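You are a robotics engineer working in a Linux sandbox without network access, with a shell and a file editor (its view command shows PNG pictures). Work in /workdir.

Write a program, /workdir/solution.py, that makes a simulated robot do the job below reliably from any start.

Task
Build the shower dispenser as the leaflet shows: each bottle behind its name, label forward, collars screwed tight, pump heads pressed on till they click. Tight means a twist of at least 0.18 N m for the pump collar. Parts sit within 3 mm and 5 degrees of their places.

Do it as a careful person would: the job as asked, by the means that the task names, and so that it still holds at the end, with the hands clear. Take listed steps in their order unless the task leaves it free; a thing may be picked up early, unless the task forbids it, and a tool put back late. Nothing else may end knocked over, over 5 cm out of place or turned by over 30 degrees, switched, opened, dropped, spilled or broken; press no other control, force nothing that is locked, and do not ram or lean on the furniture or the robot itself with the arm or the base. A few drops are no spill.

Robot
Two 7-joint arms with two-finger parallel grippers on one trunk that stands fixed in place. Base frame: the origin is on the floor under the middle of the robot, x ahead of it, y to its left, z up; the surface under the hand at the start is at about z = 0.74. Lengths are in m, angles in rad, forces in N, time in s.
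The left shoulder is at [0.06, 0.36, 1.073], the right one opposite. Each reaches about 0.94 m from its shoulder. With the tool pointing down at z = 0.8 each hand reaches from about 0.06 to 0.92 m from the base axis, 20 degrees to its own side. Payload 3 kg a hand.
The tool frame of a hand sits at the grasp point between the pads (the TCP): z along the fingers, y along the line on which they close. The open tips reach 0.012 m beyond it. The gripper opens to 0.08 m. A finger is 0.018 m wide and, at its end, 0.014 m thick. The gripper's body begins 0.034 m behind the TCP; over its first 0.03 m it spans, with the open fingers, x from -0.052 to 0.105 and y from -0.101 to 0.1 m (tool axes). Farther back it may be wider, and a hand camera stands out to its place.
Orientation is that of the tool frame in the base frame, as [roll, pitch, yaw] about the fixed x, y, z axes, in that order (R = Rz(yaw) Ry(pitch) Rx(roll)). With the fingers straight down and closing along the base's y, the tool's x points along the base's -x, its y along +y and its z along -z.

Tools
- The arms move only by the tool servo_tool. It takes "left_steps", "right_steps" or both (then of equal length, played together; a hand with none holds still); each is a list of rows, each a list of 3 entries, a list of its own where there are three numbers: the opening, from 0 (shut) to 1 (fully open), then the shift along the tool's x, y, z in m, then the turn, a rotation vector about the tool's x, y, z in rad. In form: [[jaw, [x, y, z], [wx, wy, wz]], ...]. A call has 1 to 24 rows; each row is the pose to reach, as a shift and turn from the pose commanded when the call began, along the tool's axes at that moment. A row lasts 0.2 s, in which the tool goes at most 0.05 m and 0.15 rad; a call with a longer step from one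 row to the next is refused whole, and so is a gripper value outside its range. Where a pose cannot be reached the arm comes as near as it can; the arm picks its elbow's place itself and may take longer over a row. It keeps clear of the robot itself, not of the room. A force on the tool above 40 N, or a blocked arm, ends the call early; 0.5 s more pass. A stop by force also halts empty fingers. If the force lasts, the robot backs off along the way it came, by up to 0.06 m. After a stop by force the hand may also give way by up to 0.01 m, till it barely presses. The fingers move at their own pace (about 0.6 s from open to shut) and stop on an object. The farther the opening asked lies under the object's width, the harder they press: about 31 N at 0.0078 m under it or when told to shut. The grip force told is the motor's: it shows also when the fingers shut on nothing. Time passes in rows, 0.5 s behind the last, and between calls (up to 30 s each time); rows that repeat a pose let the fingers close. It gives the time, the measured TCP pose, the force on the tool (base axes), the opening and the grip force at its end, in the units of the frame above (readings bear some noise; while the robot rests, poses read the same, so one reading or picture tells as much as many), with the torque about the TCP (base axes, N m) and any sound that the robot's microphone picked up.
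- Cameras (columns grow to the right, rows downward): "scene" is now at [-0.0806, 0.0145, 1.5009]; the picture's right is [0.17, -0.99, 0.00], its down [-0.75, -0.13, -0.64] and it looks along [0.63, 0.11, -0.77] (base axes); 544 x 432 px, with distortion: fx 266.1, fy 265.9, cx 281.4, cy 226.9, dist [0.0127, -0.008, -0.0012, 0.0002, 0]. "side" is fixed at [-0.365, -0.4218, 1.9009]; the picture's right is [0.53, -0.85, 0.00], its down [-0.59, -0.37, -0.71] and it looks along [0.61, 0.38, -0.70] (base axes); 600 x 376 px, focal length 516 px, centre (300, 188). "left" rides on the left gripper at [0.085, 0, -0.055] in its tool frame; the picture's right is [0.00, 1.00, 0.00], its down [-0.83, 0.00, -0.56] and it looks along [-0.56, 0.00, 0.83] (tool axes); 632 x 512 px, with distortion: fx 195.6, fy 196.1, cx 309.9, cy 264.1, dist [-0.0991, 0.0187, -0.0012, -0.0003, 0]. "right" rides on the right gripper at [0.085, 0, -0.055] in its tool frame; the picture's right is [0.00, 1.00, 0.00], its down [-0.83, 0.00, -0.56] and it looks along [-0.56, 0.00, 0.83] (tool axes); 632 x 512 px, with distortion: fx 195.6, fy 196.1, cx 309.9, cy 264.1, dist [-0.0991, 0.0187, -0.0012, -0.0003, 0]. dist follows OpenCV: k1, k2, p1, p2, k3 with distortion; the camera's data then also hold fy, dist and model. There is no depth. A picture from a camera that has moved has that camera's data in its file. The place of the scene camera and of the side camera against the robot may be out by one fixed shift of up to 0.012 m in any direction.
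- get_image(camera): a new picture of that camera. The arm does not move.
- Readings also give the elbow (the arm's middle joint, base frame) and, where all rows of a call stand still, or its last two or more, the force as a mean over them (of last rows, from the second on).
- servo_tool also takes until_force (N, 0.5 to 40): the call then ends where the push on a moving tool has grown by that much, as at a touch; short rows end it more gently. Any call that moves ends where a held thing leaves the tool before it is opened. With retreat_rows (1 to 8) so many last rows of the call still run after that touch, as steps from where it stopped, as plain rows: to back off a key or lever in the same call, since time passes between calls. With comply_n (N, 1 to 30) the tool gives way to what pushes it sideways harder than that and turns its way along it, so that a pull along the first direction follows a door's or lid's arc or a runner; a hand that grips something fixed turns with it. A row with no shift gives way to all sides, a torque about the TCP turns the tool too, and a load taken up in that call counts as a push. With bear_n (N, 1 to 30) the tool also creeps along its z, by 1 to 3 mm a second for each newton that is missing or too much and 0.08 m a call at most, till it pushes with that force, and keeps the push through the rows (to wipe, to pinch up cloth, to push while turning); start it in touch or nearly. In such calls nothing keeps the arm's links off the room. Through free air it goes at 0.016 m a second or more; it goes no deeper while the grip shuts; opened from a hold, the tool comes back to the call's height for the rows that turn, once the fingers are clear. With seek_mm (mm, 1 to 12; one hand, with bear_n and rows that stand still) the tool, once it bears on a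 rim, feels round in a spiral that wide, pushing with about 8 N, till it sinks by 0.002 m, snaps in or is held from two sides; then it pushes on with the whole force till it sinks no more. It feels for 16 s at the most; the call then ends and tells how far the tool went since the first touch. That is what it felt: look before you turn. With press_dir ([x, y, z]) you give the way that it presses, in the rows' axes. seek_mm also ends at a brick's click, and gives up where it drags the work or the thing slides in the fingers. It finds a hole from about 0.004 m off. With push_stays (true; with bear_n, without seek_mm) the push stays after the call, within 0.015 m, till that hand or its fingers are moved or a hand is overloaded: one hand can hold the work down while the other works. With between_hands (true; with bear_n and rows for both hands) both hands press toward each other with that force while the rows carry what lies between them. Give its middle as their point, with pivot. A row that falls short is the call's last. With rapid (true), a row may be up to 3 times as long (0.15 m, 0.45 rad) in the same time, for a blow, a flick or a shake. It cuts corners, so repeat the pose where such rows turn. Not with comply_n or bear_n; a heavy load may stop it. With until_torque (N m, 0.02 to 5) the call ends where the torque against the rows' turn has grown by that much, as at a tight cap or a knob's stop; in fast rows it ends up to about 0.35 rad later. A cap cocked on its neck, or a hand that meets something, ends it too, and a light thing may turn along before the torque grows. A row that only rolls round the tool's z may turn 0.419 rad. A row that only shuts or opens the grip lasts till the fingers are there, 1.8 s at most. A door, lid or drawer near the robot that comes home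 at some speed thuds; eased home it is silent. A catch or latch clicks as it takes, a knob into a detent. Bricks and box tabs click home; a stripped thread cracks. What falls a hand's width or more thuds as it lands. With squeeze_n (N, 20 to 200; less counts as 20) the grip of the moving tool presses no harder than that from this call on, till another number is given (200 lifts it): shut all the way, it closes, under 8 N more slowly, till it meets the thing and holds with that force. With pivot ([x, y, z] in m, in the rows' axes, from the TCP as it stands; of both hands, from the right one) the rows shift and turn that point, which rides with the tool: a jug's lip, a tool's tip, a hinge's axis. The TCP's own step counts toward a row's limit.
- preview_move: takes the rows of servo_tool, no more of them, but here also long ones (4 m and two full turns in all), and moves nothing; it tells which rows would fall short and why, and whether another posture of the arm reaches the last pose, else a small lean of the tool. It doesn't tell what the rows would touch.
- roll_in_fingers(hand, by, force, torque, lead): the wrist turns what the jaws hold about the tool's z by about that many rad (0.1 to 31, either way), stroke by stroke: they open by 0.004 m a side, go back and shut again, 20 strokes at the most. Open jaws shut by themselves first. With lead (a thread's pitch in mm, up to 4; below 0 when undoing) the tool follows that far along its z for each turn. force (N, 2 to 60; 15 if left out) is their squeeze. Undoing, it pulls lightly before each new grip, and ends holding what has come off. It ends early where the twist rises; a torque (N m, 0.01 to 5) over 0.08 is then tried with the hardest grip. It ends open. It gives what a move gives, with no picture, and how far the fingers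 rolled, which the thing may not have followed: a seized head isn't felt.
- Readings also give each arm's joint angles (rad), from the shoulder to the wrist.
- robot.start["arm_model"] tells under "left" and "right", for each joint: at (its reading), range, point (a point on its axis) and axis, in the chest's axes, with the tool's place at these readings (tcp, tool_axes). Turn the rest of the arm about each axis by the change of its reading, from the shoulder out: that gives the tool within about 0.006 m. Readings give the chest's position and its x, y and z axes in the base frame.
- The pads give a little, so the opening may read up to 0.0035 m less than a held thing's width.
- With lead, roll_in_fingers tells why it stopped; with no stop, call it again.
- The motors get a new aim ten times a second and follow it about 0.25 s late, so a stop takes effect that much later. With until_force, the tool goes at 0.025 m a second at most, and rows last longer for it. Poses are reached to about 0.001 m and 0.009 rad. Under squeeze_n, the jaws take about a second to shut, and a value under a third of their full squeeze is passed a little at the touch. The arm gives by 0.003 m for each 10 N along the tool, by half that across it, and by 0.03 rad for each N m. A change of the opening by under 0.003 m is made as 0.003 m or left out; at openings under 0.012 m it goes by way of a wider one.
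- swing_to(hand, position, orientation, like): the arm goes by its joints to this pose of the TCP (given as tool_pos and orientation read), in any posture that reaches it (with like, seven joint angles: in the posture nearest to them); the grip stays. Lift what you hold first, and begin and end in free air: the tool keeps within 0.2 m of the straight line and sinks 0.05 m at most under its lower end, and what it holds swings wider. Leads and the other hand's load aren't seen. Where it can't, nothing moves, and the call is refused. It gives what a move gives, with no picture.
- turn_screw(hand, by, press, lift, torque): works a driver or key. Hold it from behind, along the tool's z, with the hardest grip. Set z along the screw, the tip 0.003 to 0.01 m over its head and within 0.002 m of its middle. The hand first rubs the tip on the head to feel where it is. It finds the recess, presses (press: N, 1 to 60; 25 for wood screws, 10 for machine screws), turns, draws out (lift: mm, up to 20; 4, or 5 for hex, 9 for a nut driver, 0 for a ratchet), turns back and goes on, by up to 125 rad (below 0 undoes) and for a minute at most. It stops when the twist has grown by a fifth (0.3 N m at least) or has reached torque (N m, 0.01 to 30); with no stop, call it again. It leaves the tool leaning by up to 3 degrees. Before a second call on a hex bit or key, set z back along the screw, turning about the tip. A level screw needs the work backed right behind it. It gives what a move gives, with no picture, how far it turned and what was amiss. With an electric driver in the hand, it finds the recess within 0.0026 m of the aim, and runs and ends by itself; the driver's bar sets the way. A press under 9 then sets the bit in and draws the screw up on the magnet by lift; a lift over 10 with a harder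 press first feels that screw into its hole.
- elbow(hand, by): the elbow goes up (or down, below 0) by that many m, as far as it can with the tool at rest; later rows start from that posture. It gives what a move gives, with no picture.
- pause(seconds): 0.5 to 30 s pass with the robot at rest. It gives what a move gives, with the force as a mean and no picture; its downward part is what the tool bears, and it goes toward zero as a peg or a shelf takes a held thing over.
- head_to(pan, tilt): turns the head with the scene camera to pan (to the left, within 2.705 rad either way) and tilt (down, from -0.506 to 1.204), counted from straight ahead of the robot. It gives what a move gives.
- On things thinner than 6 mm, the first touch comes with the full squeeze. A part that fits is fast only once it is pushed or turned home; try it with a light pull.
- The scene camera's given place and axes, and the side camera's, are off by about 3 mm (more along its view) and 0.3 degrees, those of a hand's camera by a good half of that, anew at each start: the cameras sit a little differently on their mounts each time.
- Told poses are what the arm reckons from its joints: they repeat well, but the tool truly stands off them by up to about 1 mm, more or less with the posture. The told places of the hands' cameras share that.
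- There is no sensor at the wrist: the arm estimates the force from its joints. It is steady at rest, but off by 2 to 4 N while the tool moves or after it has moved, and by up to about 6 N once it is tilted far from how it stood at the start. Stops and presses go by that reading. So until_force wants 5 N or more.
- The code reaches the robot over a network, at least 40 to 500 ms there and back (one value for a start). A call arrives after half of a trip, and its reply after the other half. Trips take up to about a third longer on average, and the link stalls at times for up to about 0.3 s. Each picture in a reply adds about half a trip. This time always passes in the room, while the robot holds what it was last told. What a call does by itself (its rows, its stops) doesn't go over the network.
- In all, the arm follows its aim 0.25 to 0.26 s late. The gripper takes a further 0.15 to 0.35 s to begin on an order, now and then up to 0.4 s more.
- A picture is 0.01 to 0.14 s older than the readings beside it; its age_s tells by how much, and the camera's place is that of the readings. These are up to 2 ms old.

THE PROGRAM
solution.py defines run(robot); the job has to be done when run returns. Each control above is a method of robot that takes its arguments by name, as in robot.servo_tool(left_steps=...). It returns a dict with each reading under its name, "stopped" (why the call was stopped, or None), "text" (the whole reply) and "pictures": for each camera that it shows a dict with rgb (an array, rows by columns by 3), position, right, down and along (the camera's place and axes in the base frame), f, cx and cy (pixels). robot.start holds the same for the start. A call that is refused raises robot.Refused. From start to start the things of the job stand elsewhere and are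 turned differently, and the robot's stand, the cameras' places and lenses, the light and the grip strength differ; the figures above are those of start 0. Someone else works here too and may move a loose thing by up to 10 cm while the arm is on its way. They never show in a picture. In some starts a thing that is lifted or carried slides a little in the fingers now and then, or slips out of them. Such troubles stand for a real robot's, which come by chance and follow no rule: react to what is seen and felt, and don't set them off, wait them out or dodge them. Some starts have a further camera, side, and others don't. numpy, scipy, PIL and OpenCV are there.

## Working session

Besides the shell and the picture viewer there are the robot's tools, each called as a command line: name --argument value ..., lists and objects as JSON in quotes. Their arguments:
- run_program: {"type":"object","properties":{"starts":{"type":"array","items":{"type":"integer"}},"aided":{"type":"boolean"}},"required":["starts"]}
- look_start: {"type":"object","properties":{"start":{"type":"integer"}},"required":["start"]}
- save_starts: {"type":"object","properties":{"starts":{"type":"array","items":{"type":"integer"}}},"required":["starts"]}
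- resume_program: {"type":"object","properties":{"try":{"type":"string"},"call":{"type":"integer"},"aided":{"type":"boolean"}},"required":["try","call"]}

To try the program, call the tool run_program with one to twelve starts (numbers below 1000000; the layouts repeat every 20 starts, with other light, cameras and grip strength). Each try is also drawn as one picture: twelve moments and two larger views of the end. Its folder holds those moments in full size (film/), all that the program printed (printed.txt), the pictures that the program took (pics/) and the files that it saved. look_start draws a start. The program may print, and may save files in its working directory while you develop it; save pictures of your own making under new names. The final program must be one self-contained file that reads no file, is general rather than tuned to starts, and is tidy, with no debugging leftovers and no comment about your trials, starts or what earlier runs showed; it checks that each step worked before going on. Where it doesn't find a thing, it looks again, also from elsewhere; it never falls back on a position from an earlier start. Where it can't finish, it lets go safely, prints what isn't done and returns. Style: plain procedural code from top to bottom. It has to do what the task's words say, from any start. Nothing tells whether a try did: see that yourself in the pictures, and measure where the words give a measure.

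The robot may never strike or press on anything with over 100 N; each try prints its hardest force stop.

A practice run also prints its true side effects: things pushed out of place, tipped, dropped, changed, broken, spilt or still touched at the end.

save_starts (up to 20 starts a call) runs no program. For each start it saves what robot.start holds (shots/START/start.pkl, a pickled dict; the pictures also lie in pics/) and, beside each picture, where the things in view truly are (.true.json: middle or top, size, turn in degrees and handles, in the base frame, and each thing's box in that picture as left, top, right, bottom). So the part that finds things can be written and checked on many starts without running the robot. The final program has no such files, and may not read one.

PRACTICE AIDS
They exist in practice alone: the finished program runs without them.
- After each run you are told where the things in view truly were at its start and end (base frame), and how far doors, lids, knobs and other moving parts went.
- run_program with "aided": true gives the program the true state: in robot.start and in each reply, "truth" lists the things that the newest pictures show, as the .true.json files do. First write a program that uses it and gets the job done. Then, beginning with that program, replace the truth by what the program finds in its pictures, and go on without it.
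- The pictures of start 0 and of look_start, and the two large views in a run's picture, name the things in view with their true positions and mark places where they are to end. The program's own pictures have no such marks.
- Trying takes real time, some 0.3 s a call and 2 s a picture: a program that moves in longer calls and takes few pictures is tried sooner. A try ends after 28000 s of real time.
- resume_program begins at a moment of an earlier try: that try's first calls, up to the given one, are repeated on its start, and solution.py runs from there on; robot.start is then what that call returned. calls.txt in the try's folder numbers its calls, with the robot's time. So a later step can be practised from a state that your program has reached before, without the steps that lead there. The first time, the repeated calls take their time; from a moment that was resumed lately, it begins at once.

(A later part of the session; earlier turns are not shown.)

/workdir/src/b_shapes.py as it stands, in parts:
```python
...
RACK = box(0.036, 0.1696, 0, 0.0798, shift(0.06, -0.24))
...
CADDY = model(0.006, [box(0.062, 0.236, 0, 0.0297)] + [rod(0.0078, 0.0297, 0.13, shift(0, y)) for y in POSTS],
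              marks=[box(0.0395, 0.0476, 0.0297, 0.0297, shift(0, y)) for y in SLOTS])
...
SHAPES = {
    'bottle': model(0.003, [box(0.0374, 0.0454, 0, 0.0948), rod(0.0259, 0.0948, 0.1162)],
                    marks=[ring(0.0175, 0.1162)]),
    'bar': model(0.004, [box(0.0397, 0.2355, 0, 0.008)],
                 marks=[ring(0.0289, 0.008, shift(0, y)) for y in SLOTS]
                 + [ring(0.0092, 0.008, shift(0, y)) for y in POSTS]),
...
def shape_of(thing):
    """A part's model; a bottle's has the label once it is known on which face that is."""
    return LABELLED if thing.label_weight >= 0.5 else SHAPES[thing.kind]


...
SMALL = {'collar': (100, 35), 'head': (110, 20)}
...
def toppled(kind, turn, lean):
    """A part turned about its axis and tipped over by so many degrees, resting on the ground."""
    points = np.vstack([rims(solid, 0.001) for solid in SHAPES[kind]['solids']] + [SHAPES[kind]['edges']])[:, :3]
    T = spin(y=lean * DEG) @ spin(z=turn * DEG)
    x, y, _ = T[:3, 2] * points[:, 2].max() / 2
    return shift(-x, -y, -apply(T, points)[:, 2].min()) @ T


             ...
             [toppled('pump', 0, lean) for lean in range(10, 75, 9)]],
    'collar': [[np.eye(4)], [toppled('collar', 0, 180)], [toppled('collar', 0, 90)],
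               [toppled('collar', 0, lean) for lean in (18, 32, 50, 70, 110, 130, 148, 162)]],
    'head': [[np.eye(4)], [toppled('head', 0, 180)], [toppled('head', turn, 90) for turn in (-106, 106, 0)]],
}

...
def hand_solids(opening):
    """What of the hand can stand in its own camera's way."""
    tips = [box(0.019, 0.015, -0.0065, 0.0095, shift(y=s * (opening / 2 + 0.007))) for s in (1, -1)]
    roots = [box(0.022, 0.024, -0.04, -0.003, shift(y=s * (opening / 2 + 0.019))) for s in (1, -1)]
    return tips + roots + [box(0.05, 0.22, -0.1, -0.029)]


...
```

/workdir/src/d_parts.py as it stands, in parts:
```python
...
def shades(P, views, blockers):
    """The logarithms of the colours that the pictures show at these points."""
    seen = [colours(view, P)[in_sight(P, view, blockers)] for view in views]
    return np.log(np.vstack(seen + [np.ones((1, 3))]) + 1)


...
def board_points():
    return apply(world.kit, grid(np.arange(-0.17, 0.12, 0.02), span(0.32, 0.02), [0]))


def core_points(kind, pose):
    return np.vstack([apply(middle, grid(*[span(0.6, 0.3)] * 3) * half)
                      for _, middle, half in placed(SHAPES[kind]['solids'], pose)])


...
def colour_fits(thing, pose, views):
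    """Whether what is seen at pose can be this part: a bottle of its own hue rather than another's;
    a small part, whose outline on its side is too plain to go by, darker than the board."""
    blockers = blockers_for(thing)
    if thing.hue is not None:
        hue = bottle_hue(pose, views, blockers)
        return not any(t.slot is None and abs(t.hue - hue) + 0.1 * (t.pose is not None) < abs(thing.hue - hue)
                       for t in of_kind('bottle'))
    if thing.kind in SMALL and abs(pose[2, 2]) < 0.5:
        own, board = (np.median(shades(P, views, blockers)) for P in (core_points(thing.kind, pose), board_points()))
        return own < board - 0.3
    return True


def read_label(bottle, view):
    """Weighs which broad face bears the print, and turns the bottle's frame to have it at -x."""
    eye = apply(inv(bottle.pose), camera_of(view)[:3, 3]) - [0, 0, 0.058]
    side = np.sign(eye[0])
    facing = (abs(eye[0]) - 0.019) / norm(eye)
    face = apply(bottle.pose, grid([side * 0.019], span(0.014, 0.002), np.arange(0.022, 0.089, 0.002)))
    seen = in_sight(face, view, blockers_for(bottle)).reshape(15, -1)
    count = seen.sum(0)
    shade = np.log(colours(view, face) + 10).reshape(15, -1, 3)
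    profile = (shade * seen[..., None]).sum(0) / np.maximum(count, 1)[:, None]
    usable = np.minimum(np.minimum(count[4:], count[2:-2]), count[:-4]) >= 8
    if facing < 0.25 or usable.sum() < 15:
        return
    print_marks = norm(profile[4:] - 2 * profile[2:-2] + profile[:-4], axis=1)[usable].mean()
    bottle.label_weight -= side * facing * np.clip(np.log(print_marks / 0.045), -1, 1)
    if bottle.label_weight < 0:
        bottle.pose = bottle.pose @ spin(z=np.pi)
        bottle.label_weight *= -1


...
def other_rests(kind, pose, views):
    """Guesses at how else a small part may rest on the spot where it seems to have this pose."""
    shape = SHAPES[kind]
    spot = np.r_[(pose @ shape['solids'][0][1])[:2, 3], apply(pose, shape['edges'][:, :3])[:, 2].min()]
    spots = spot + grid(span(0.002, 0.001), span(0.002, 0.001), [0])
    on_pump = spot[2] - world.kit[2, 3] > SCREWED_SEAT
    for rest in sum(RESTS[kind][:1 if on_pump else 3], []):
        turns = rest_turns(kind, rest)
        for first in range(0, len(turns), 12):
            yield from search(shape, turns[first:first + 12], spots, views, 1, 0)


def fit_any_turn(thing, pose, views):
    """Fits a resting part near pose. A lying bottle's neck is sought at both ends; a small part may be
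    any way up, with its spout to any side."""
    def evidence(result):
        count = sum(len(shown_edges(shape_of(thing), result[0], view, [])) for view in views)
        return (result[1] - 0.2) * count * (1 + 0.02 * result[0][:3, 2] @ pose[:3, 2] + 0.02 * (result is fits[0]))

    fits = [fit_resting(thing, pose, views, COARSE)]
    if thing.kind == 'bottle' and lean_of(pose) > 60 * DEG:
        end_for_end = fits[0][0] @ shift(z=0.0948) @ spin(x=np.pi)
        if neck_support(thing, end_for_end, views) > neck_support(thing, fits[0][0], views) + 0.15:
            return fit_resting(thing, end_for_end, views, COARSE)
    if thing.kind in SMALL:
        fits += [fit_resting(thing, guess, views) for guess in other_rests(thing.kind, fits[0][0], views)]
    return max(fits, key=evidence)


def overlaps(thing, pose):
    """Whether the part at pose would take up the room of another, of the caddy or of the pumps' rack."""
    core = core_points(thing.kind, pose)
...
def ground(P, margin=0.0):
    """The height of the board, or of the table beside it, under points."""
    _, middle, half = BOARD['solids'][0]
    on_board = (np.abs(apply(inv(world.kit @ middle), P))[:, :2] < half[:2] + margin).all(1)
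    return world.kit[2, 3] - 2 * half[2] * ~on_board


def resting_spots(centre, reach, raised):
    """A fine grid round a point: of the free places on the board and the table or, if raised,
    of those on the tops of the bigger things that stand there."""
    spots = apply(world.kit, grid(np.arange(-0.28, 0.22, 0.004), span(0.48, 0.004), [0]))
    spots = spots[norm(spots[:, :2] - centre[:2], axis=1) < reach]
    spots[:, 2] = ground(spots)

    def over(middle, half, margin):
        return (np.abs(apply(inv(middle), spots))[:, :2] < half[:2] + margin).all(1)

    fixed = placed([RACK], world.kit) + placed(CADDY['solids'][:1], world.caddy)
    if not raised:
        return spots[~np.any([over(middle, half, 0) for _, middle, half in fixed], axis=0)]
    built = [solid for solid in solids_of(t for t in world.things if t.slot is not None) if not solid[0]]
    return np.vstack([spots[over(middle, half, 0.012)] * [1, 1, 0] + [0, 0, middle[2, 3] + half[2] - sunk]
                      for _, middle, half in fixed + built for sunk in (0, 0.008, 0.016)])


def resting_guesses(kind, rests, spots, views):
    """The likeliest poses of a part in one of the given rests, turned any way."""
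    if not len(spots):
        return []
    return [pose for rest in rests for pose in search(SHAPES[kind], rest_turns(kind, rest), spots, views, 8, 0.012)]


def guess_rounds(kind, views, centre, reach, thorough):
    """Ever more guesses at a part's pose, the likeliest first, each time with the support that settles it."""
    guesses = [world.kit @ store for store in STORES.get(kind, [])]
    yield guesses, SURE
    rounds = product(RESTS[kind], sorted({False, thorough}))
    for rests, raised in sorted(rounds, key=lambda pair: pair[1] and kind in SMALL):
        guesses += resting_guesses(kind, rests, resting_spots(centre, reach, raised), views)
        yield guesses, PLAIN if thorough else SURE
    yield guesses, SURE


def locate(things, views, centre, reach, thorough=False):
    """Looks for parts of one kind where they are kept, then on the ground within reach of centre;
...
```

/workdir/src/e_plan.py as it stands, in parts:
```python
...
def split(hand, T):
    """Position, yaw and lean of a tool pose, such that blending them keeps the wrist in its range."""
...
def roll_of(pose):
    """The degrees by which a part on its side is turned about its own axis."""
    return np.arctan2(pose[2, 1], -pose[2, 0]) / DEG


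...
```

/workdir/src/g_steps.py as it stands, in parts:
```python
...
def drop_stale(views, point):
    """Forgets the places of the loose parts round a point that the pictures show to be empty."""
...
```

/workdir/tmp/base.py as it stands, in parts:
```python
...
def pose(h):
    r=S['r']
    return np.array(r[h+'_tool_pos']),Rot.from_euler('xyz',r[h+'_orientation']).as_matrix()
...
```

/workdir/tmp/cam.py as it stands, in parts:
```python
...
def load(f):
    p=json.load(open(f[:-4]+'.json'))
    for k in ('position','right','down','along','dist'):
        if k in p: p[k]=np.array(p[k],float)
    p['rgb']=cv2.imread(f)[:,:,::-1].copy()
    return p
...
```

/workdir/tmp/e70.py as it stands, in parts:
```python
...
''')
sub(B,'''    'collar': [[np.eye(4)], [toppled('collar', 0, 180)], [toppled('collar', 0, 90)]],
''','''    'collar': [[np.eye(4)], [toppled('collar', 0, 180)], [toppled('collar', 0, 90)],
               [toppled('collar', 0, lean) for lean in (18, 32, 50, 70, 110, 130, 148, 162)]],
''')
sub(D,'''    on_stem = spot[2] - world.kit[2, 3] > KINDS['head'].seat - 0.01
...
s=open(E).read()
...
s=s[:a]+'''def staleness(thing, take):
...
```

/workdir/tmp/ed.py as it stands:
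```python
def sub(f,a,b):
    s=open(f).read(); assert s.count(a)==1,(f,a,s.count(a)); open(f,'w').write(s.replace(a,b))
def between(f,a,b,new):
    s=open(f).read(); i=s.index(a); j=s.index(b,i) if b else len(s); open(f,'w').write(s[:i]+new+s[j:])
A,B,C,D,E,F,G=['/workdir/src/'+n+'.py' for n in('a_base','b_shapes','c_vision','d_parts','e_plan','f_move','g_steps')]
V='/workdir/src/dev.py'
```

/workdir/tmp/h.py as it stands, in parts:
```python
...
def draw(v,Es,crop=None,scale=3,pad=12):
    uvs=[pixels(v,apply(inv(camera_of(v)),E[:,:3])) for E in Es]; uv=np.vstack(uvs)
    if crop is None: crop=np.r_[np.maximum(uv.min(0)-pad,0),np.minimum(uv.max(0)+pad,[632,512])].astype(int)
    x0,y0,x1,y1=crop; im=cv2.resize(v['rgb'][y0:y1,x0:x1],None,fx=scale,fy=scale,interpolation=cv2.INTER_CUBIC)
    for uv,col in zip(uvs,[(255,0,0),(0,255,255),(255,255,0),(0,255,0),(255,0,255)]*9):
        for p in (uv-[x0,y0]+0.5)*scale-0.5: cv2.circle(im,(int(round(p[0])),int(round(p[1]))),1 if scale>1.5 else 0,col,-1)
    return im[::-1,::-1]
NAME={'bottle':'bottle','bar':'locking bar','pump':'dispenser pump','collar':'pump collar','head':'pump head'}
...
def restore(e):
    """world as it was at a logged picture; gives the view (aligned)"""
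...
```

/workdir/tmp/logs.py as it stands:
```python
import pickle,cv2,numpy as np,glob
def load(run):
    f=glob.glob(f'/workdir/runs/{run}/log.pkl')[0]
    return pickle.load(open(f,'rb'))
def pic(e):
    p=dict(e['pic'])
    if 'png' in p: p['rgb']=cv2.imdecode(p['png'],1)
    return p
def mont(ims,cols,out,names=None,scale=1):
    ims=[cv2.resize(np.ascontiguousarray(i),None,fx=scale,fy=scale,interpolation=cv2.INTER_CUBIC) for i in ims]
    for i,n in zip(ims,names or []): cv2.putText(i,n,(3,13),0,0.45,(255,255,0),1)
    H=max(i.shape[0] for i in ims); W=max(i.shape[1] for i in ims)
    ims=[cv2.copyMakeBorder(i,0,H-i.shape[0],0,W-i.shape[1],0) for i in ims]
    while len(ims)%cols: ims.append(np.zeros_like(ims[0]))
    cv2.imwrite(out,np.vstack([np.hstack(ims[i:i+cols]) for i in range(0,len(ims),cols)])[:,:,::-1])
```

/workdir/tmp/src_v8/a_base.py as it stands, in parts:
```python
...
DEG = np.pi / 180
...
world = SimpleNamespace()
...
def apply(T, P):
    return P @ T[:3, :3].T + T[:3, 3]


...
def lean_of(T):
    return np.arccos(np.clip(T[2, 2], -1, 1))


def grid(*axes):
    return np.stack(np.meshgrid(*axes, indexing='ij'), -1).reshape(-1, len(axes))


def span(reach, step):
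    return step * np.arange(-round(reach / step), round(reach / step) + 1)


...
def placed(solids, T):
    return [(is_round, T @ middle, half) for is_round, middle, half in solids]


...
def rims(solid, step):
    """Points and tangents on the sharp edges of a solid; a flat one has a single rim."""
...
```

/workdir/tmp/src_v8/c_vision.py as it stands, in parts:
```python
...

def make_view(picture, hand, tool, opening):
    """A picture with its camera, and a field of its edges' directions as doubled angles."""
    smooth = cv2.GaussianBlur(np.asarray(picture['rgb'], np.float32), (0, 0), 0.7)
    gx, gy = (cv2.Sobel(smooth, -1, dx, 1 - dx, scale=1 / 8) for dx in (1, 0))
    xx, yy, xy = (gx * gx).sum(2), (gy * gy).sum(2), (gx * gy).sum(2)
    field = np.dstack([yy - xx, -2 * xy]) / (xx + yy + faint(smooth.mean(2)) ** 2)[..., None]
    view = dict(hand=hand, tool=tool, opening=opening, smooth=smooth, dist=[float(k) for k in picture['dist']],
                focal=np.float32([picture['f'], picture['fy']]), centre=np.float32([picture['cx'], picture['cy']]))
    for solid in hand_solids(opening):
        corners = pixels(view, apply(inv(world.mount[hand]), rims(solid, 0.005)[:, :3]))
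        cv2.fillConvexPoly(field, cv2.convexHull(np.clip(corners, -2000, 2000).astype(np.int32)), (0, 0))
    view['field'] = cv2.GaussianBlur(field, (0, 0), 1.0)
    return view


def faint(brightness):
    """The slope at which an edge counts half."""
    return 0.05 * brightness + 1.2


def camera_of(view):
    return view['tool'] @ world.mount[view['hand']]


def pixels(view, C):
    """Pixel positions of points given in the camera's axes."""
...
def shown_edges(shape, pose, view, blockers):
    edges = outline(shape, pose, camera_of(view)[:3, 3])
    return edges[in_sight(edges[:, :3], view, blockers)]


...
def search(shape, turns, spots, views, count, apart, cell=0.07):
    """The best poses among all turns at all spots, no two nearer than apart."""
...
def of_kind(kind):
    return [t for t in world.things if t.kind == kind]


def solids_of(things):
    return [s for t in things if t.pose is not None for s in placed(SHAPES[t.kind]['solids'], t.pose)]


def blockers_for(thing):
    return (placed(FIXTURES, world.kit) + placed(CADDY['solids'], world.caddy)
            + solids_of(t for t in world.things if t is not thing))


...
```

```bash
cd /workdir; sed -n '/install head 0/,$p' runs/050_start364/log.txt | cut -c1-170 | head -48; cat > tmp/t72.py <<'E'
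from h import *
L=load(sys.argv[1]); a,b=int(sys.argv[2]),int(sys.argv[3]); kind=sys.argv[4]
ims=[];names=[]
for e in [e for e in L if 'pic' in e and a<=e['n']<=b]:
    v=restore(e)
    tr=min([x for x in e['truth'] if NAME[kind] in x['name'] and not (x['tilt']<3 and x['centre'][2]>.86)],key=lambda x:norm(v['tool'][:3,3]-x['centre']),default=None)
    if tr is None: continue
    C=apply(inv(camera_of(v)),np.array(tr['centre'])); u=pixels(v,C).astype(int); r=int(np.clip(7/C[2],25,75))
    if not (r<u[0]<632-r and r<u[1]<512-r): continue
    Es=[shown_edges(shape_of(t),t.pose,v,[])[::2] for t in of_kind(kind) if t.pose is not None and t.slot is None]
    Es=[E for E in Es if len(E)] or [np.zeros((1,6))]
    ims.append(draw(v,Es,crop=(u[0]-r,u[1]-r,u[0]+r,u[1]+r),scale=150/r)); names.append('%d %s y%d t%d'%(e['n'],np.round(1000*apply(inv(world.kit),np.array(tr['centre']))).astype(int),tr['yaw'],tr['tilt']))
mont(ims,5,'/workdir/tmp/m.png',names)
E
python3 tmp/t72.py 050_start364 635 740 head
```

```text
1378 #674  == install head 0 (-93.1 -61.4 8.9 y37 l87.1)
1378 #674  RELAY (-158.5 303.1 10.1 y70 l90.0)
1378 #674  NOTE relay cpu 58
1378 #674  pick left cost 1.6 tilt 90 yaw -5 open 36 (-158.5 303.1 10.1 y70 l90.0)
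1420 #680  TROUBLE the head is not quite where it was
1428 #685  caddy (0.5 -0.1 -0.0 y-0 l0.0) -0.11 0.63 1.00 
1428 #685  == install head 0 (-93.6 -61.5 10.8 y-102 l90.5)
1428 #685  RELAY (-158.5 253.1 10.1 y-110 l90.0)
1428 #685  NOTE relay cpu 51
1428 #685  pick left cost 1.4 tilt 90 yaw 10 open 36 (-158.5 253.1 10.1 y-110 l90.0)
1465 #689  hover (-93.5 -61.7 10.9 y-108 l91.3) err [-18.4   1.   12. ] y-96 true tilt 90
1473 #693  picked open 19.6 44.9
1483 #699  held change [ 0.3 -0.  -2.6] [  1.3  -4.3 -14.5] err [-20.4   3.1  15.7] y-78 true tilt 87
1487 #702  held change [ 0. -0. -0.] [-0.  0.  0.] err [-20.2   4.7  13.9] y-90 true tilt 91
1492 #705  held change [ 0.1 -0.  -0. ] [-0.  0. -0.] err [-20.7   3.9  13.8] y-92 true tilt 91
1496 #707  lowered dz 3.2 [0.3, 3.5, -1.2]
1499 #709  LOSE head
1511 #717  locate head ['(-166.9 245.5 6.4 y-85 l86.8)']
1511 #717  NOTE round head (-166.9 245.5 6.4 y-85 l86.8) cpu 13 [('pump head', array([ -8.,   2., 153.]), -91.0, 1), ('pump head', array([-146.,  253.,   20.]), -110.0, 9
1511 #717  NOT YET head (-166.9 245.5 6.4 y-85 l86.8) err [-28.9  -4.4   7.5] y-65 true tilt 90 cpu 459
1511 #717  == install head 0 (-166.9 245.5 6.4 y-85 l86.8)
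1511 #717  RELAY (-159.0 200.0 10.1 y90 l90.0)
1511 #717  NOTE relay cpu 14
1511 #717  pick left cost 3.9 tilt 90 yaw 75 open 36 (-159.0 200.0 10.1 y90 l90.0)
1545 #721  TROUBLE the head is not quite where it was
1554 #726  caddy (0.4 0.0 -0.0 y-0 l0.0) -0.12 0.60 1.00 
1554 #726  == install head 0 (-178.7 243.8 -3.6 y-138 l0.0)
1554 #726  pick left cost 13.4 tilt 15 yaw 170 open 36 (0.2 -68.0 143.0 y-0 l0.0)
1563 #730  TROUBLE the head is not quite where it was
1571 #735  caddy (0.4 0.1 -0.0 y-0 l0.0) -0.12 0.60 1.00 
1571 #735  == install head 0 (-177.6 251.0 6.7 y71 l91.0)
1571 #735  RELAY (-158.5 303.1 10.1 y70 l90.0)
1571 #735  NOTE relay cpu 18
1571 #735  pick left cost 3.3 tilt 75 yaw 5 open 36 (-158.5 303.1 10.1 y70 l90.0)
1597 #739  TROUBLE the head is not quite where it was
1608 #744  caddy (0.4 0.1 -0.0 y-0 l0.0) -0.14 0.60 1.00 
1608 #744  == install head 0 (-185.1 238.0 5.3 y-89 l91.5)
1608 #744  RELAY None
1608 #744  NOTE relay cpu 1
1608 #744  NOTE PUSH right cost -16.0 tilt 48 yaw 150 open 80 top False slide [ 17.3 -10. ] (-185.1 238.0 5.3 y-89 l91.5)
1608 #744  NOTE push cpu 8
1624 #748  NOTE right hand out of reach, approached as far as the arm can row 17 (row 17: the arm would meet the other arm; short by 0.025 m and 0.122 rad)
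1628 #748  TROUBLE the arm does not reach
1630 #750  NOTE right hand out of reach, approached as far as the arm can row 1 (row 1: the arm would meet the other arm; short by 0.009 m and 0.0 rad)
1631 #750  TROUBLE the arm does not reach
1633 #752  NOTE right hand out of reach, approached as far as the arm can row 1 (row 1: the arm would meet the other arm; short by 0.009 m and 0.0 rad)
1634 #752  TROUBLE the arm does not reach
1636 #754  NOTE right hand out of reach, approached as far as the arm can row 1 (row 1: the arm would meet the other arm; short by 0.009 m and 0.0 rad)
```

View /workdir/tmp/m.png

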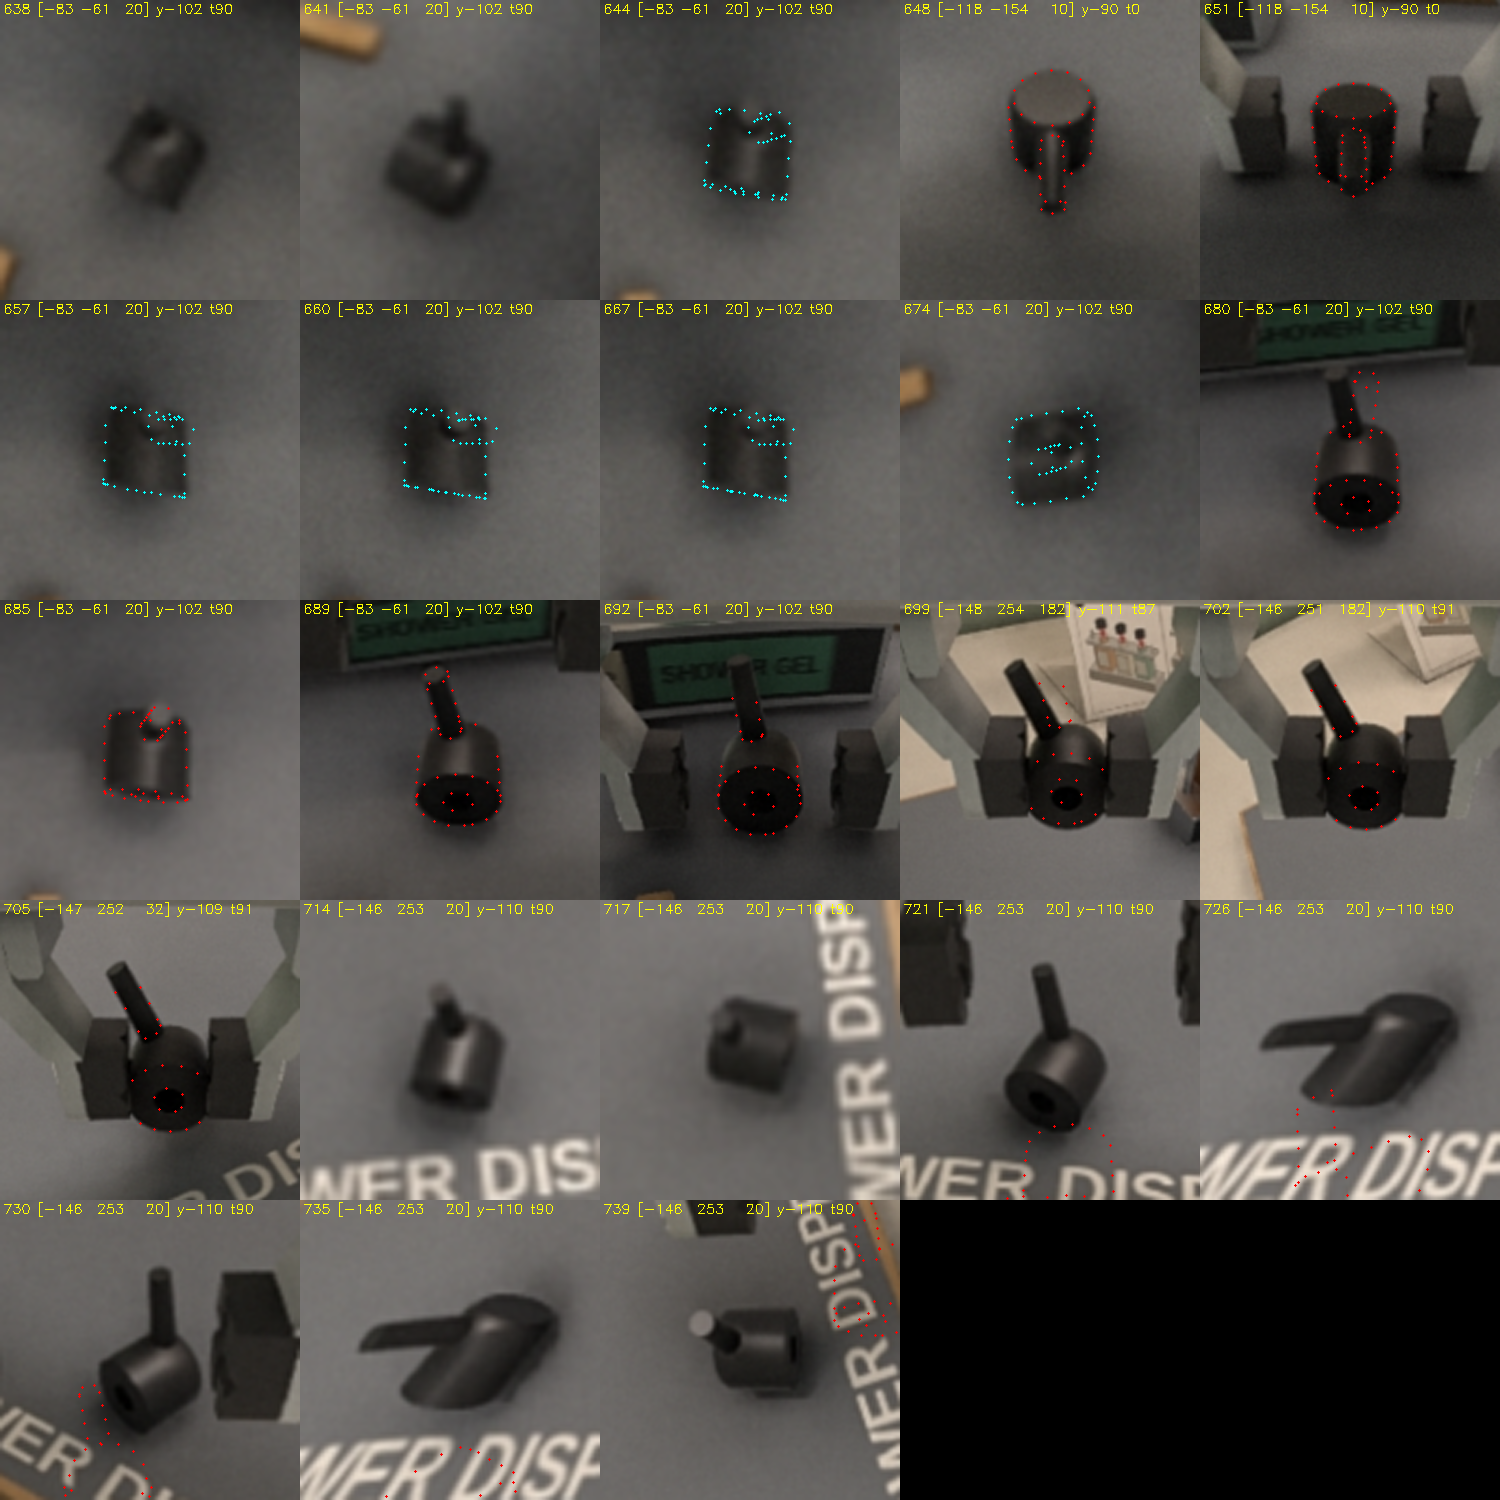

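```bash
cd /workdir && cp -r src tmp/src_v9 && cd tmp && cat > t73.py <<'E'
# collect look_round events of small parts into one pickle
from h import *
import re
out=[]
for d in sorted(glob.glob('/workdir/runs/04[78]_*')+glob.glob('/workdir/runs/05*_*')):
    if not os.path.exists(d+'/log.pkl'): continue
    run=d.split('/')[-1]; ev=[(int(re.search(r'#(\d+)',l).group(1)),l.split('round ')[1].split()[0]) for l in open(d+'/log.txt') if 'NOTE round' in l]
    ev=[x for x in ev if x[1] in SMALL]
    if not ev: continue
    L=load(run); P=[e for e in L if 'pic' in e]; last=None
    for n,kind in ev:
        es=[e for e in P if e['n']<=n][-2:]
        key=np.round(es[0]['T'],2).tolist()
        if key!=last: out.append((run[-3:],n,kind,es))
        last=key
pickle.dump(out,open('rounds.pkl','wb')); print(len(out))
E
python3 t73.py; cat > t74.py <<'E'
from h import *
exec(open(sys.argv[2]).read()) if len(sys.argv)>2 else None
R=pickle.load(open('/workdir/tmp/rounds.pkl','rb'))
for run,n,kind,es in R[int(sys.argv[1])::2]:
    vs=[restore(e) for e in es]
    for t in world.things: t.seat=None
    miss=[t for t in of_kind(kind) if t.pose is None]
    if not miss: continue
    t=miss[0]; t0=time.time(); drop_stale(vs,t.last_seen)
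    def centre(t): P=apply(t.pose,SHAPES[kind]['edges'][:,:3]); return (P.min(0)+P.max(0))/2
    known=[centre(o) for o in of_kind(kind) if o.pose is not None]
    cand=[e for x in es for e in x['truth'] if NAME[kind] in e['name'] and all(norm(k-e['centre'])>.012 for k in known) and norm((e['centre']-t.last_seen)[:2])<.17]
    locate([t],vs,t.last_seen,0.17,thorough=True)
    if t.pose is None: res='MISS' if cand else 'none'; e=cand[0] if cand else None
    else:
        e=min(cand,key=lambda e:norm(centre(t)-e['centre']),default=None)
        res='GHOST' if e is None or norm(centre(t)-e['centre'])>.012 else 'ok' if abs(lean_of(t.pose)/DEG-e['tilt'])<12 and norm(centre(t)-e['centre'])<.0045 else 'POSE'
    print(res,run,n,kind,'true',e and (np.round(1000*apply(inv(world.kit),np.array(e['centre']))),e['tilt']),'got',t.pose is not None and (np.round(1000*apply(inv(world.kit),centre(t))),round(lean_of(t.pose)/DEG),round(roll_of(t.pose))),'%.0fs'%(time.time()-t0),flush=True)
E
python3 - <<'E'
from ed import *
sub(B,"""    'collar': [[np.eye(4)], [toppled('collar', 0, 180)], [toppled('collar', 0, 90)],
               [toppled('collar', 0, lean) for lean in (18, 32, 50, 70, 110, 130, 148, 162)]],
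    'head': [[np.eye(4)], [toppled('head', 0, 180)], [toppled('head', turn, 90) for turn in (-106, 106, 0)]],
""","""    'collar': [[np.eye(4)], [toppled('collar', 0, 180)], [toppled('collar', 0, 90)]],
    'head': [[np.eye(4)], [toppled('head', 0, 180)], [toppled('head', turn, 90) for turn in (-105, -35, 35, 105)],
             [toppled('head', turn, 90) for turn in (-88, -70, -52, -18, 0, 18, 52, 70, 88)]],
""")
sub(D,"RESTS[kind][:1 if on_pump else 3]","RESTS[kind][:1 if on_pump else None]")
between(C,"def make_view(","def faint(",'''def make_view(picture, hand, tool, opening):
    """A picture with its camera."""
    view = dict(hand=hand, tool=tool, opening=opening, dist=[float(k) for k in picture['dist']],
                focal=np.float32([picture['f'], picture['fy']]), centre=np.float32([picture['cx'], picture['cy']]))
    return with_edges(view, cv2.GaussianBlur(np.asarray(picture['rgb'], np.float32), (0, 0), 0.7))


def with_edges(view, smooth):
    """The view with these colours, and with a field of their edges' directions as doubled angles."""
    gx, gy = (cv2.Sobel(smooth, -1, dx, 1 - dx, scale=1 / 8) for dx in (1, 0))
    xx, yy, xy = (gx * gx).sum(2), (gy * gy).sum(2), (gx * gy).sum(2)
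    field = np.dstack([yy - xx, -2 * xy]) / (xx + yy + faint(smooth.mean(2)) ** 2)[..., None]
    for solid in hand_solids(view['opening']):
        corners = pixels(view, apply(inv(world.mount[view['hand']]), rims(solid, 0.005)[:, :3]))
        cv2.fillConvexPoly(field, cv2.convexHull(np.clip(corners, -2000, 2000).astype(np.int32)), (0, 0))
    return dict(view, smooth=smooth, field=cv2.GaussianBlur(field, (0, 0), 1.0))


''')
E
cat > t75.py <<'E'
from h import *
R=pickle.load(open('/workdir/tmp/rounds.pkl','rb'))
ims=[]
for run,n,kind,es in R:
    if (run,n) in (('364',717),('365',564),('360',390)):
        v=restore(es[0]); s=v['smooth']
        level=np.exp(np.median(shades(board_points(),[v],blockers_for(None)),axis=0))
        o=cv2.morphologyEx(s,cv2.MORPH_OPEN,cv2.getStructuringElement(cv2.MORPH_ELLIPSE,(9,9)))
        med=cv2.medianBlur(s.astype(np.uint8),61).astype(np.float32)
        ims+=[np.clip(x*1.5,0,255).astype(np.uint8)[::-1,::-1][60:460,60:570] for x in (s,np.minimum(s,level),np.minimum(np.minimum(s,level*1.2),med*1.05))]
mont(ims,3,'m.png')
E
python3 t75.py
```

```text
116
```

View /workdir/tmp/m.png

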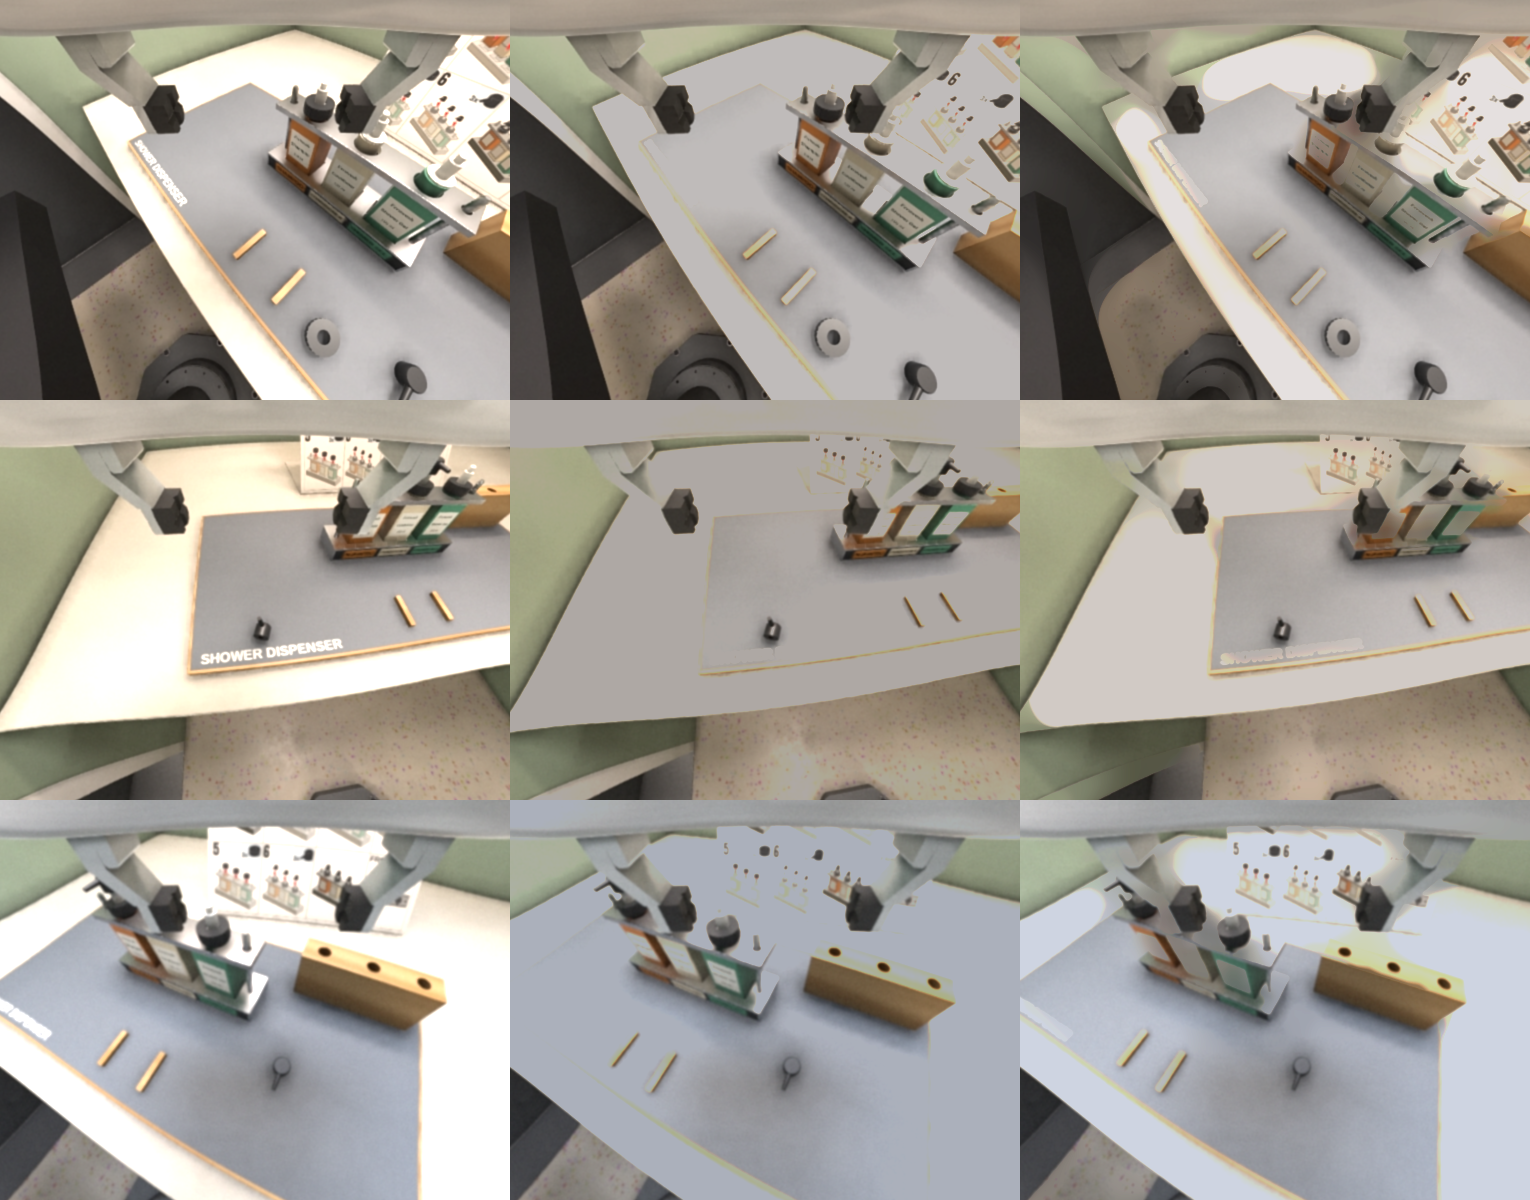

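```bash
cd /workdir/tmp && python3 - <<'E'
from ed import *
sub(D,'''def core_points(kind, pose):''','''def dimmed(view):
    """The view without what is brighter than the board, such as print; the dark small parts stand out in it."""
    level = np.exp(np.median(shades(board_points(), [view], blockers_for(None)), axis=0))
    return with_edges(view, np.minimum(view['smooth'], np.float32(level)))


def core_points(kind, pose):''')
between(D,"    if thing.kind in SMALL and abs(pose[2, 2]) < 0.5:","def read_label",'''    if thing.kind in SMALL:
        own, board = (np.median(shades(P, views, blockers)) for P in (core_points(thing.kind, pose), board_points()))
        return own < board + (-0.5 if abs(pose[2, 2]) < 0.5 else 0.25)
    return True


''')
between(D,"def resting_spots(","def resting_guesses",'''def resting_spots(kind, centre, reach, raised):
    """A fine grid round a point: of the free places on the board and the table or, if raised,
    of those on the tops of the bigger things that stand there."""
    spots = apply(world.kit, grid(np.arange(-0.28, 0.22, 0.004), span(0.48, 0.004), [0]))
    spots = spots[norm(spots[:, :2] - centre[:2], axis=1) < reach]
    spots[:, 2] = ground(spots)

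    def over(middle, half, margin):
        return (np.abs(apply(inv(middle), spots))[:, :2] < half[:2] + margin).all(1)

    fixed = placed([RACK], world.kit) + placed(CADDY['solids'][:1], world.caddy)
    if not raised:
        return spots[~np.any([over(middle, half, 0) for _, middle, half in fixed], axis=0)]
    built = [solid for solid in solids_of(t for t in world.things if t.slot is not None) if not solid[0]]
    tops, depths = (solids_of(of_kind('bar')), [0]) if kind in SMALL else (fixed + built, (0, 0.008, 0.016))
    return np.vstack([spots[:0]] + [spots[over(middle, half, 0.012)] * [1, 1, 0] + [0, 0, middle[2, 3] + half[2] - sunk]
                                    for _, middle, half in tops for sunk in depths])


''')
sub(D,"resting_spots(centre, reach, raised), views)","resting_spots(kind, centre, reach, raised), views)")
E
cat > v_dim.py <<'E'
_loc=locate
def locate(ts,vs,*a,**k): return _loc(ts,[dimmed(v) for v in vs],*a,**k)
E
(timeout 560 python3 t74.py 0 v_dim.py > o1.txt 2>&1 &  timeout 560 python3 t74.py 1 v_dim.py > o2.txt 2>&1; wait); cat o1.txt o2.txt | cut -d' ' -f1,4 | sort | uniq -c; cat o1.txt o2.txt | grep -v "^ok.*collar" | sed 's/array//g'
```

```text
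      8 GHOST collar
      1 GHOST head
     10 MISS collar
      4 MISS head
      4 POSE collar
      2 POSE head
     11 none collar
     57 ok collar
     19 ok head
MISS 350 200 collar true (([-13., -22., 124.]), 31) got False 7s
MISS 350 481 collar true (([-13., -22., 124.]), 31) got False 7s
ok 351 668 head true (([-154.,  -93.,    9.]), 90) got (([-154.,  -93.,   10.]), 91, -106) 11s
ok 351 732 head true (([-159., -103.,   10.]), 0) got (([-160., -101.,    9.]), 0, 135) 2s
ok 351 816 head true (([-108., -202.,   20.]), 90) got (([-108., -200.,   17.]), 85, 16) 29s
GHOST 352 279 collar true (([ -62., -204.,    7.]), 180) got (([-62., -36.,   7.]), 179, -126) 0s
ok 354 530 head true (([-59., -22.,   7.]), 90) got (([-56., -21.,  10.]), 90, -106) 12s
ok 354 624 head true (([-61., 308.,   7.]), 90) got (([-60., 309.,   9.]), 89, -106) 12s
ok 354 692 head true (([ -9., 293.,   8.]), 0) got (([-10., 295.,   9.]), 0, -24) 3s
POSE 355 570 collar true (([ -60., -300.,    8.]), 180) got (([ -62., -302.,    3.]), 179, 18) 5s
POSE 355 629 collar true (([ -61., -300.,    8.]), 180) got (([ -62., -302.,    4.]), 177, 46) 5s
MISS 357 272 collar true (([  -1., -203.,   18.]), 119) got False 7s
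MISS 357 488 collar true (([  -1., -203.,   18.]), 119) got False 7s
none 360 314 collar true None got False 6s
GHOST 360 478 collar true None got (([-268.,  -80.,    7.]), 89, 0) 6s
none 360 515 collar true None got False 6s
none 360 547 collar true None got False 6s
none 360 580 collar true None got False 6s
GHOST 360 614 collar true None got (([-249.,  -73.,    3.]), 90, 0) 6s
none 360 648 collar true None got False 6s
MISS 361 522 collar true (([ -3., -62., 141.]), 46) got False 7s
none 361 554 collar true None got False 4s
ok 362 688 head true (([-82.,  24.,   9.]), 90) got (([-82.,  24.,  10.]), 90, -107) 11s
ok 362 781 head true (([-161., -186.,   10.]), 0) got (([-161., -188.,    9.]), 0, -173) 3s
MISS 362 936 head true (([ 22.,  75., 178.]), 6) got False 53s
MISS 362 1031 head true (([ 22.,  75., 178.]), 6) got False 49s
ok 364 717 head true (([-146.,  253.,   20.]), 90) got (([-147.,  251.,   18.]), 90, -8) 41s
ok 365 564 head true (([ -81., -177.,    9.]), 0) got (([ -80., -177.,    9.]), 0, -100) 47s
none 351 227 collar true None got False 6s
none 351 325 collar true None got False 7s
ok 351 644 head true (([ -43., -122.,   10.]), 180) got (([ -46., -122.,   10.]), 178, -109) 4s
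POSE 351 689 head true (([ -90., -328.,   10.]), 180) got (([ -96., -327.,    9.]), 0, -34) 42s
ok 351 804 head true (([-108., -202.,   20.]), 90) got (([-108., -200.,   17.]), 88, 14) 29s
ok 351 831 head true (([-108., -202.,   20.]), 90) got (([-108., -200.,   16.]), 86, 15) 30s
POSE 352 216 collar true (([ -62., -204.,    7.]), 180) got (([ -64., -206.,    3.]), 179, -13) 7s
MISS 353 353 collar true (([  4.,  71., 146.]), 145) got False 7s
ok 354 477 head true (([ -70., -134.,    8.]), 0) got (([ -69., -133.,    9.]), 0, 64) 3s
ok 354 596 head true (([ 30., 258.,   7.]), 90) got (([ 31., 259.,   9.]), 90, -105) 13s
POSE 354 652 head true (([-99., 304.,   7.]), 90) got (([-99., 302.,  11.]), 90, -107) 12s
POSE 355 391 collar true (([ -60., -250.,    8.]), 180) got (([ -61., -251.,    2.]), 174, 47) 7s
MISS 357 223 collar true (([  -1., -203.,   18.]), 119) got False 7s
MISS 357 437 collar true (([  -1., -203.,   18.]), 119) got False 7s
MISS 357 538 collar true (([  -1., -203.,   18.]), 119) got False 7s
GHOST 358 379 collar true (([  22., -207.,   16.]), 90) got (([  36., -215.,   17.]), 96, 0) 7s
GHOST 360 390 collar true None got (([-31., -13.,  22.]), 82, 0) 3s
GHOST 360 492 collar true None got (([-241.,   84.,    3.]), 86, 0) 7s
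none 360 529 collar true None got False 7s
none 360 567 collar true None got False 6s
GHOST 360 597 collar true None got (([-270.,  -51.,    8.]), 90, 0) 7s
none 360 628 collar true None got False 7s
MISS 361 439 collar true (([ -3., -62., 141.]), 46) got False 7s
GHOST 361 539 collar true (([ -3., -62., 141.]), 46) got (([-241.,   -6.,    1.]), 84, 0) 7s
GHOST 362 661 head true (([ -9.,  60., 173.]), 4) got (([ 19., -87., 122.]), 90, 53) 49s
MISS 362 735 head true (([ -6.,  63., 174.]), 3) got False 49s
ok 362 926 head true (([-47.,  98.,   9.]), 90) got (([-48.,  97.,   9.]), 88, -106) 11s
MISS 362 983 head true (([ 22.,  75., 178.]), 6) got False 47s
ok 364 641 head true (([-83., -61.,  20.]), 90) got (([-84., -63.,  18.]), 91, 16) 42s
ok 365 478 head true (([-111., -261.,    9.]), 0) got (([-110., -261.,    9.]), 0, -159) 47s
ok 365 574 head true (([ -81., -177.,    9.]), 0) got (([ -80., -178.,    9.]), 0, 98) 3s
```

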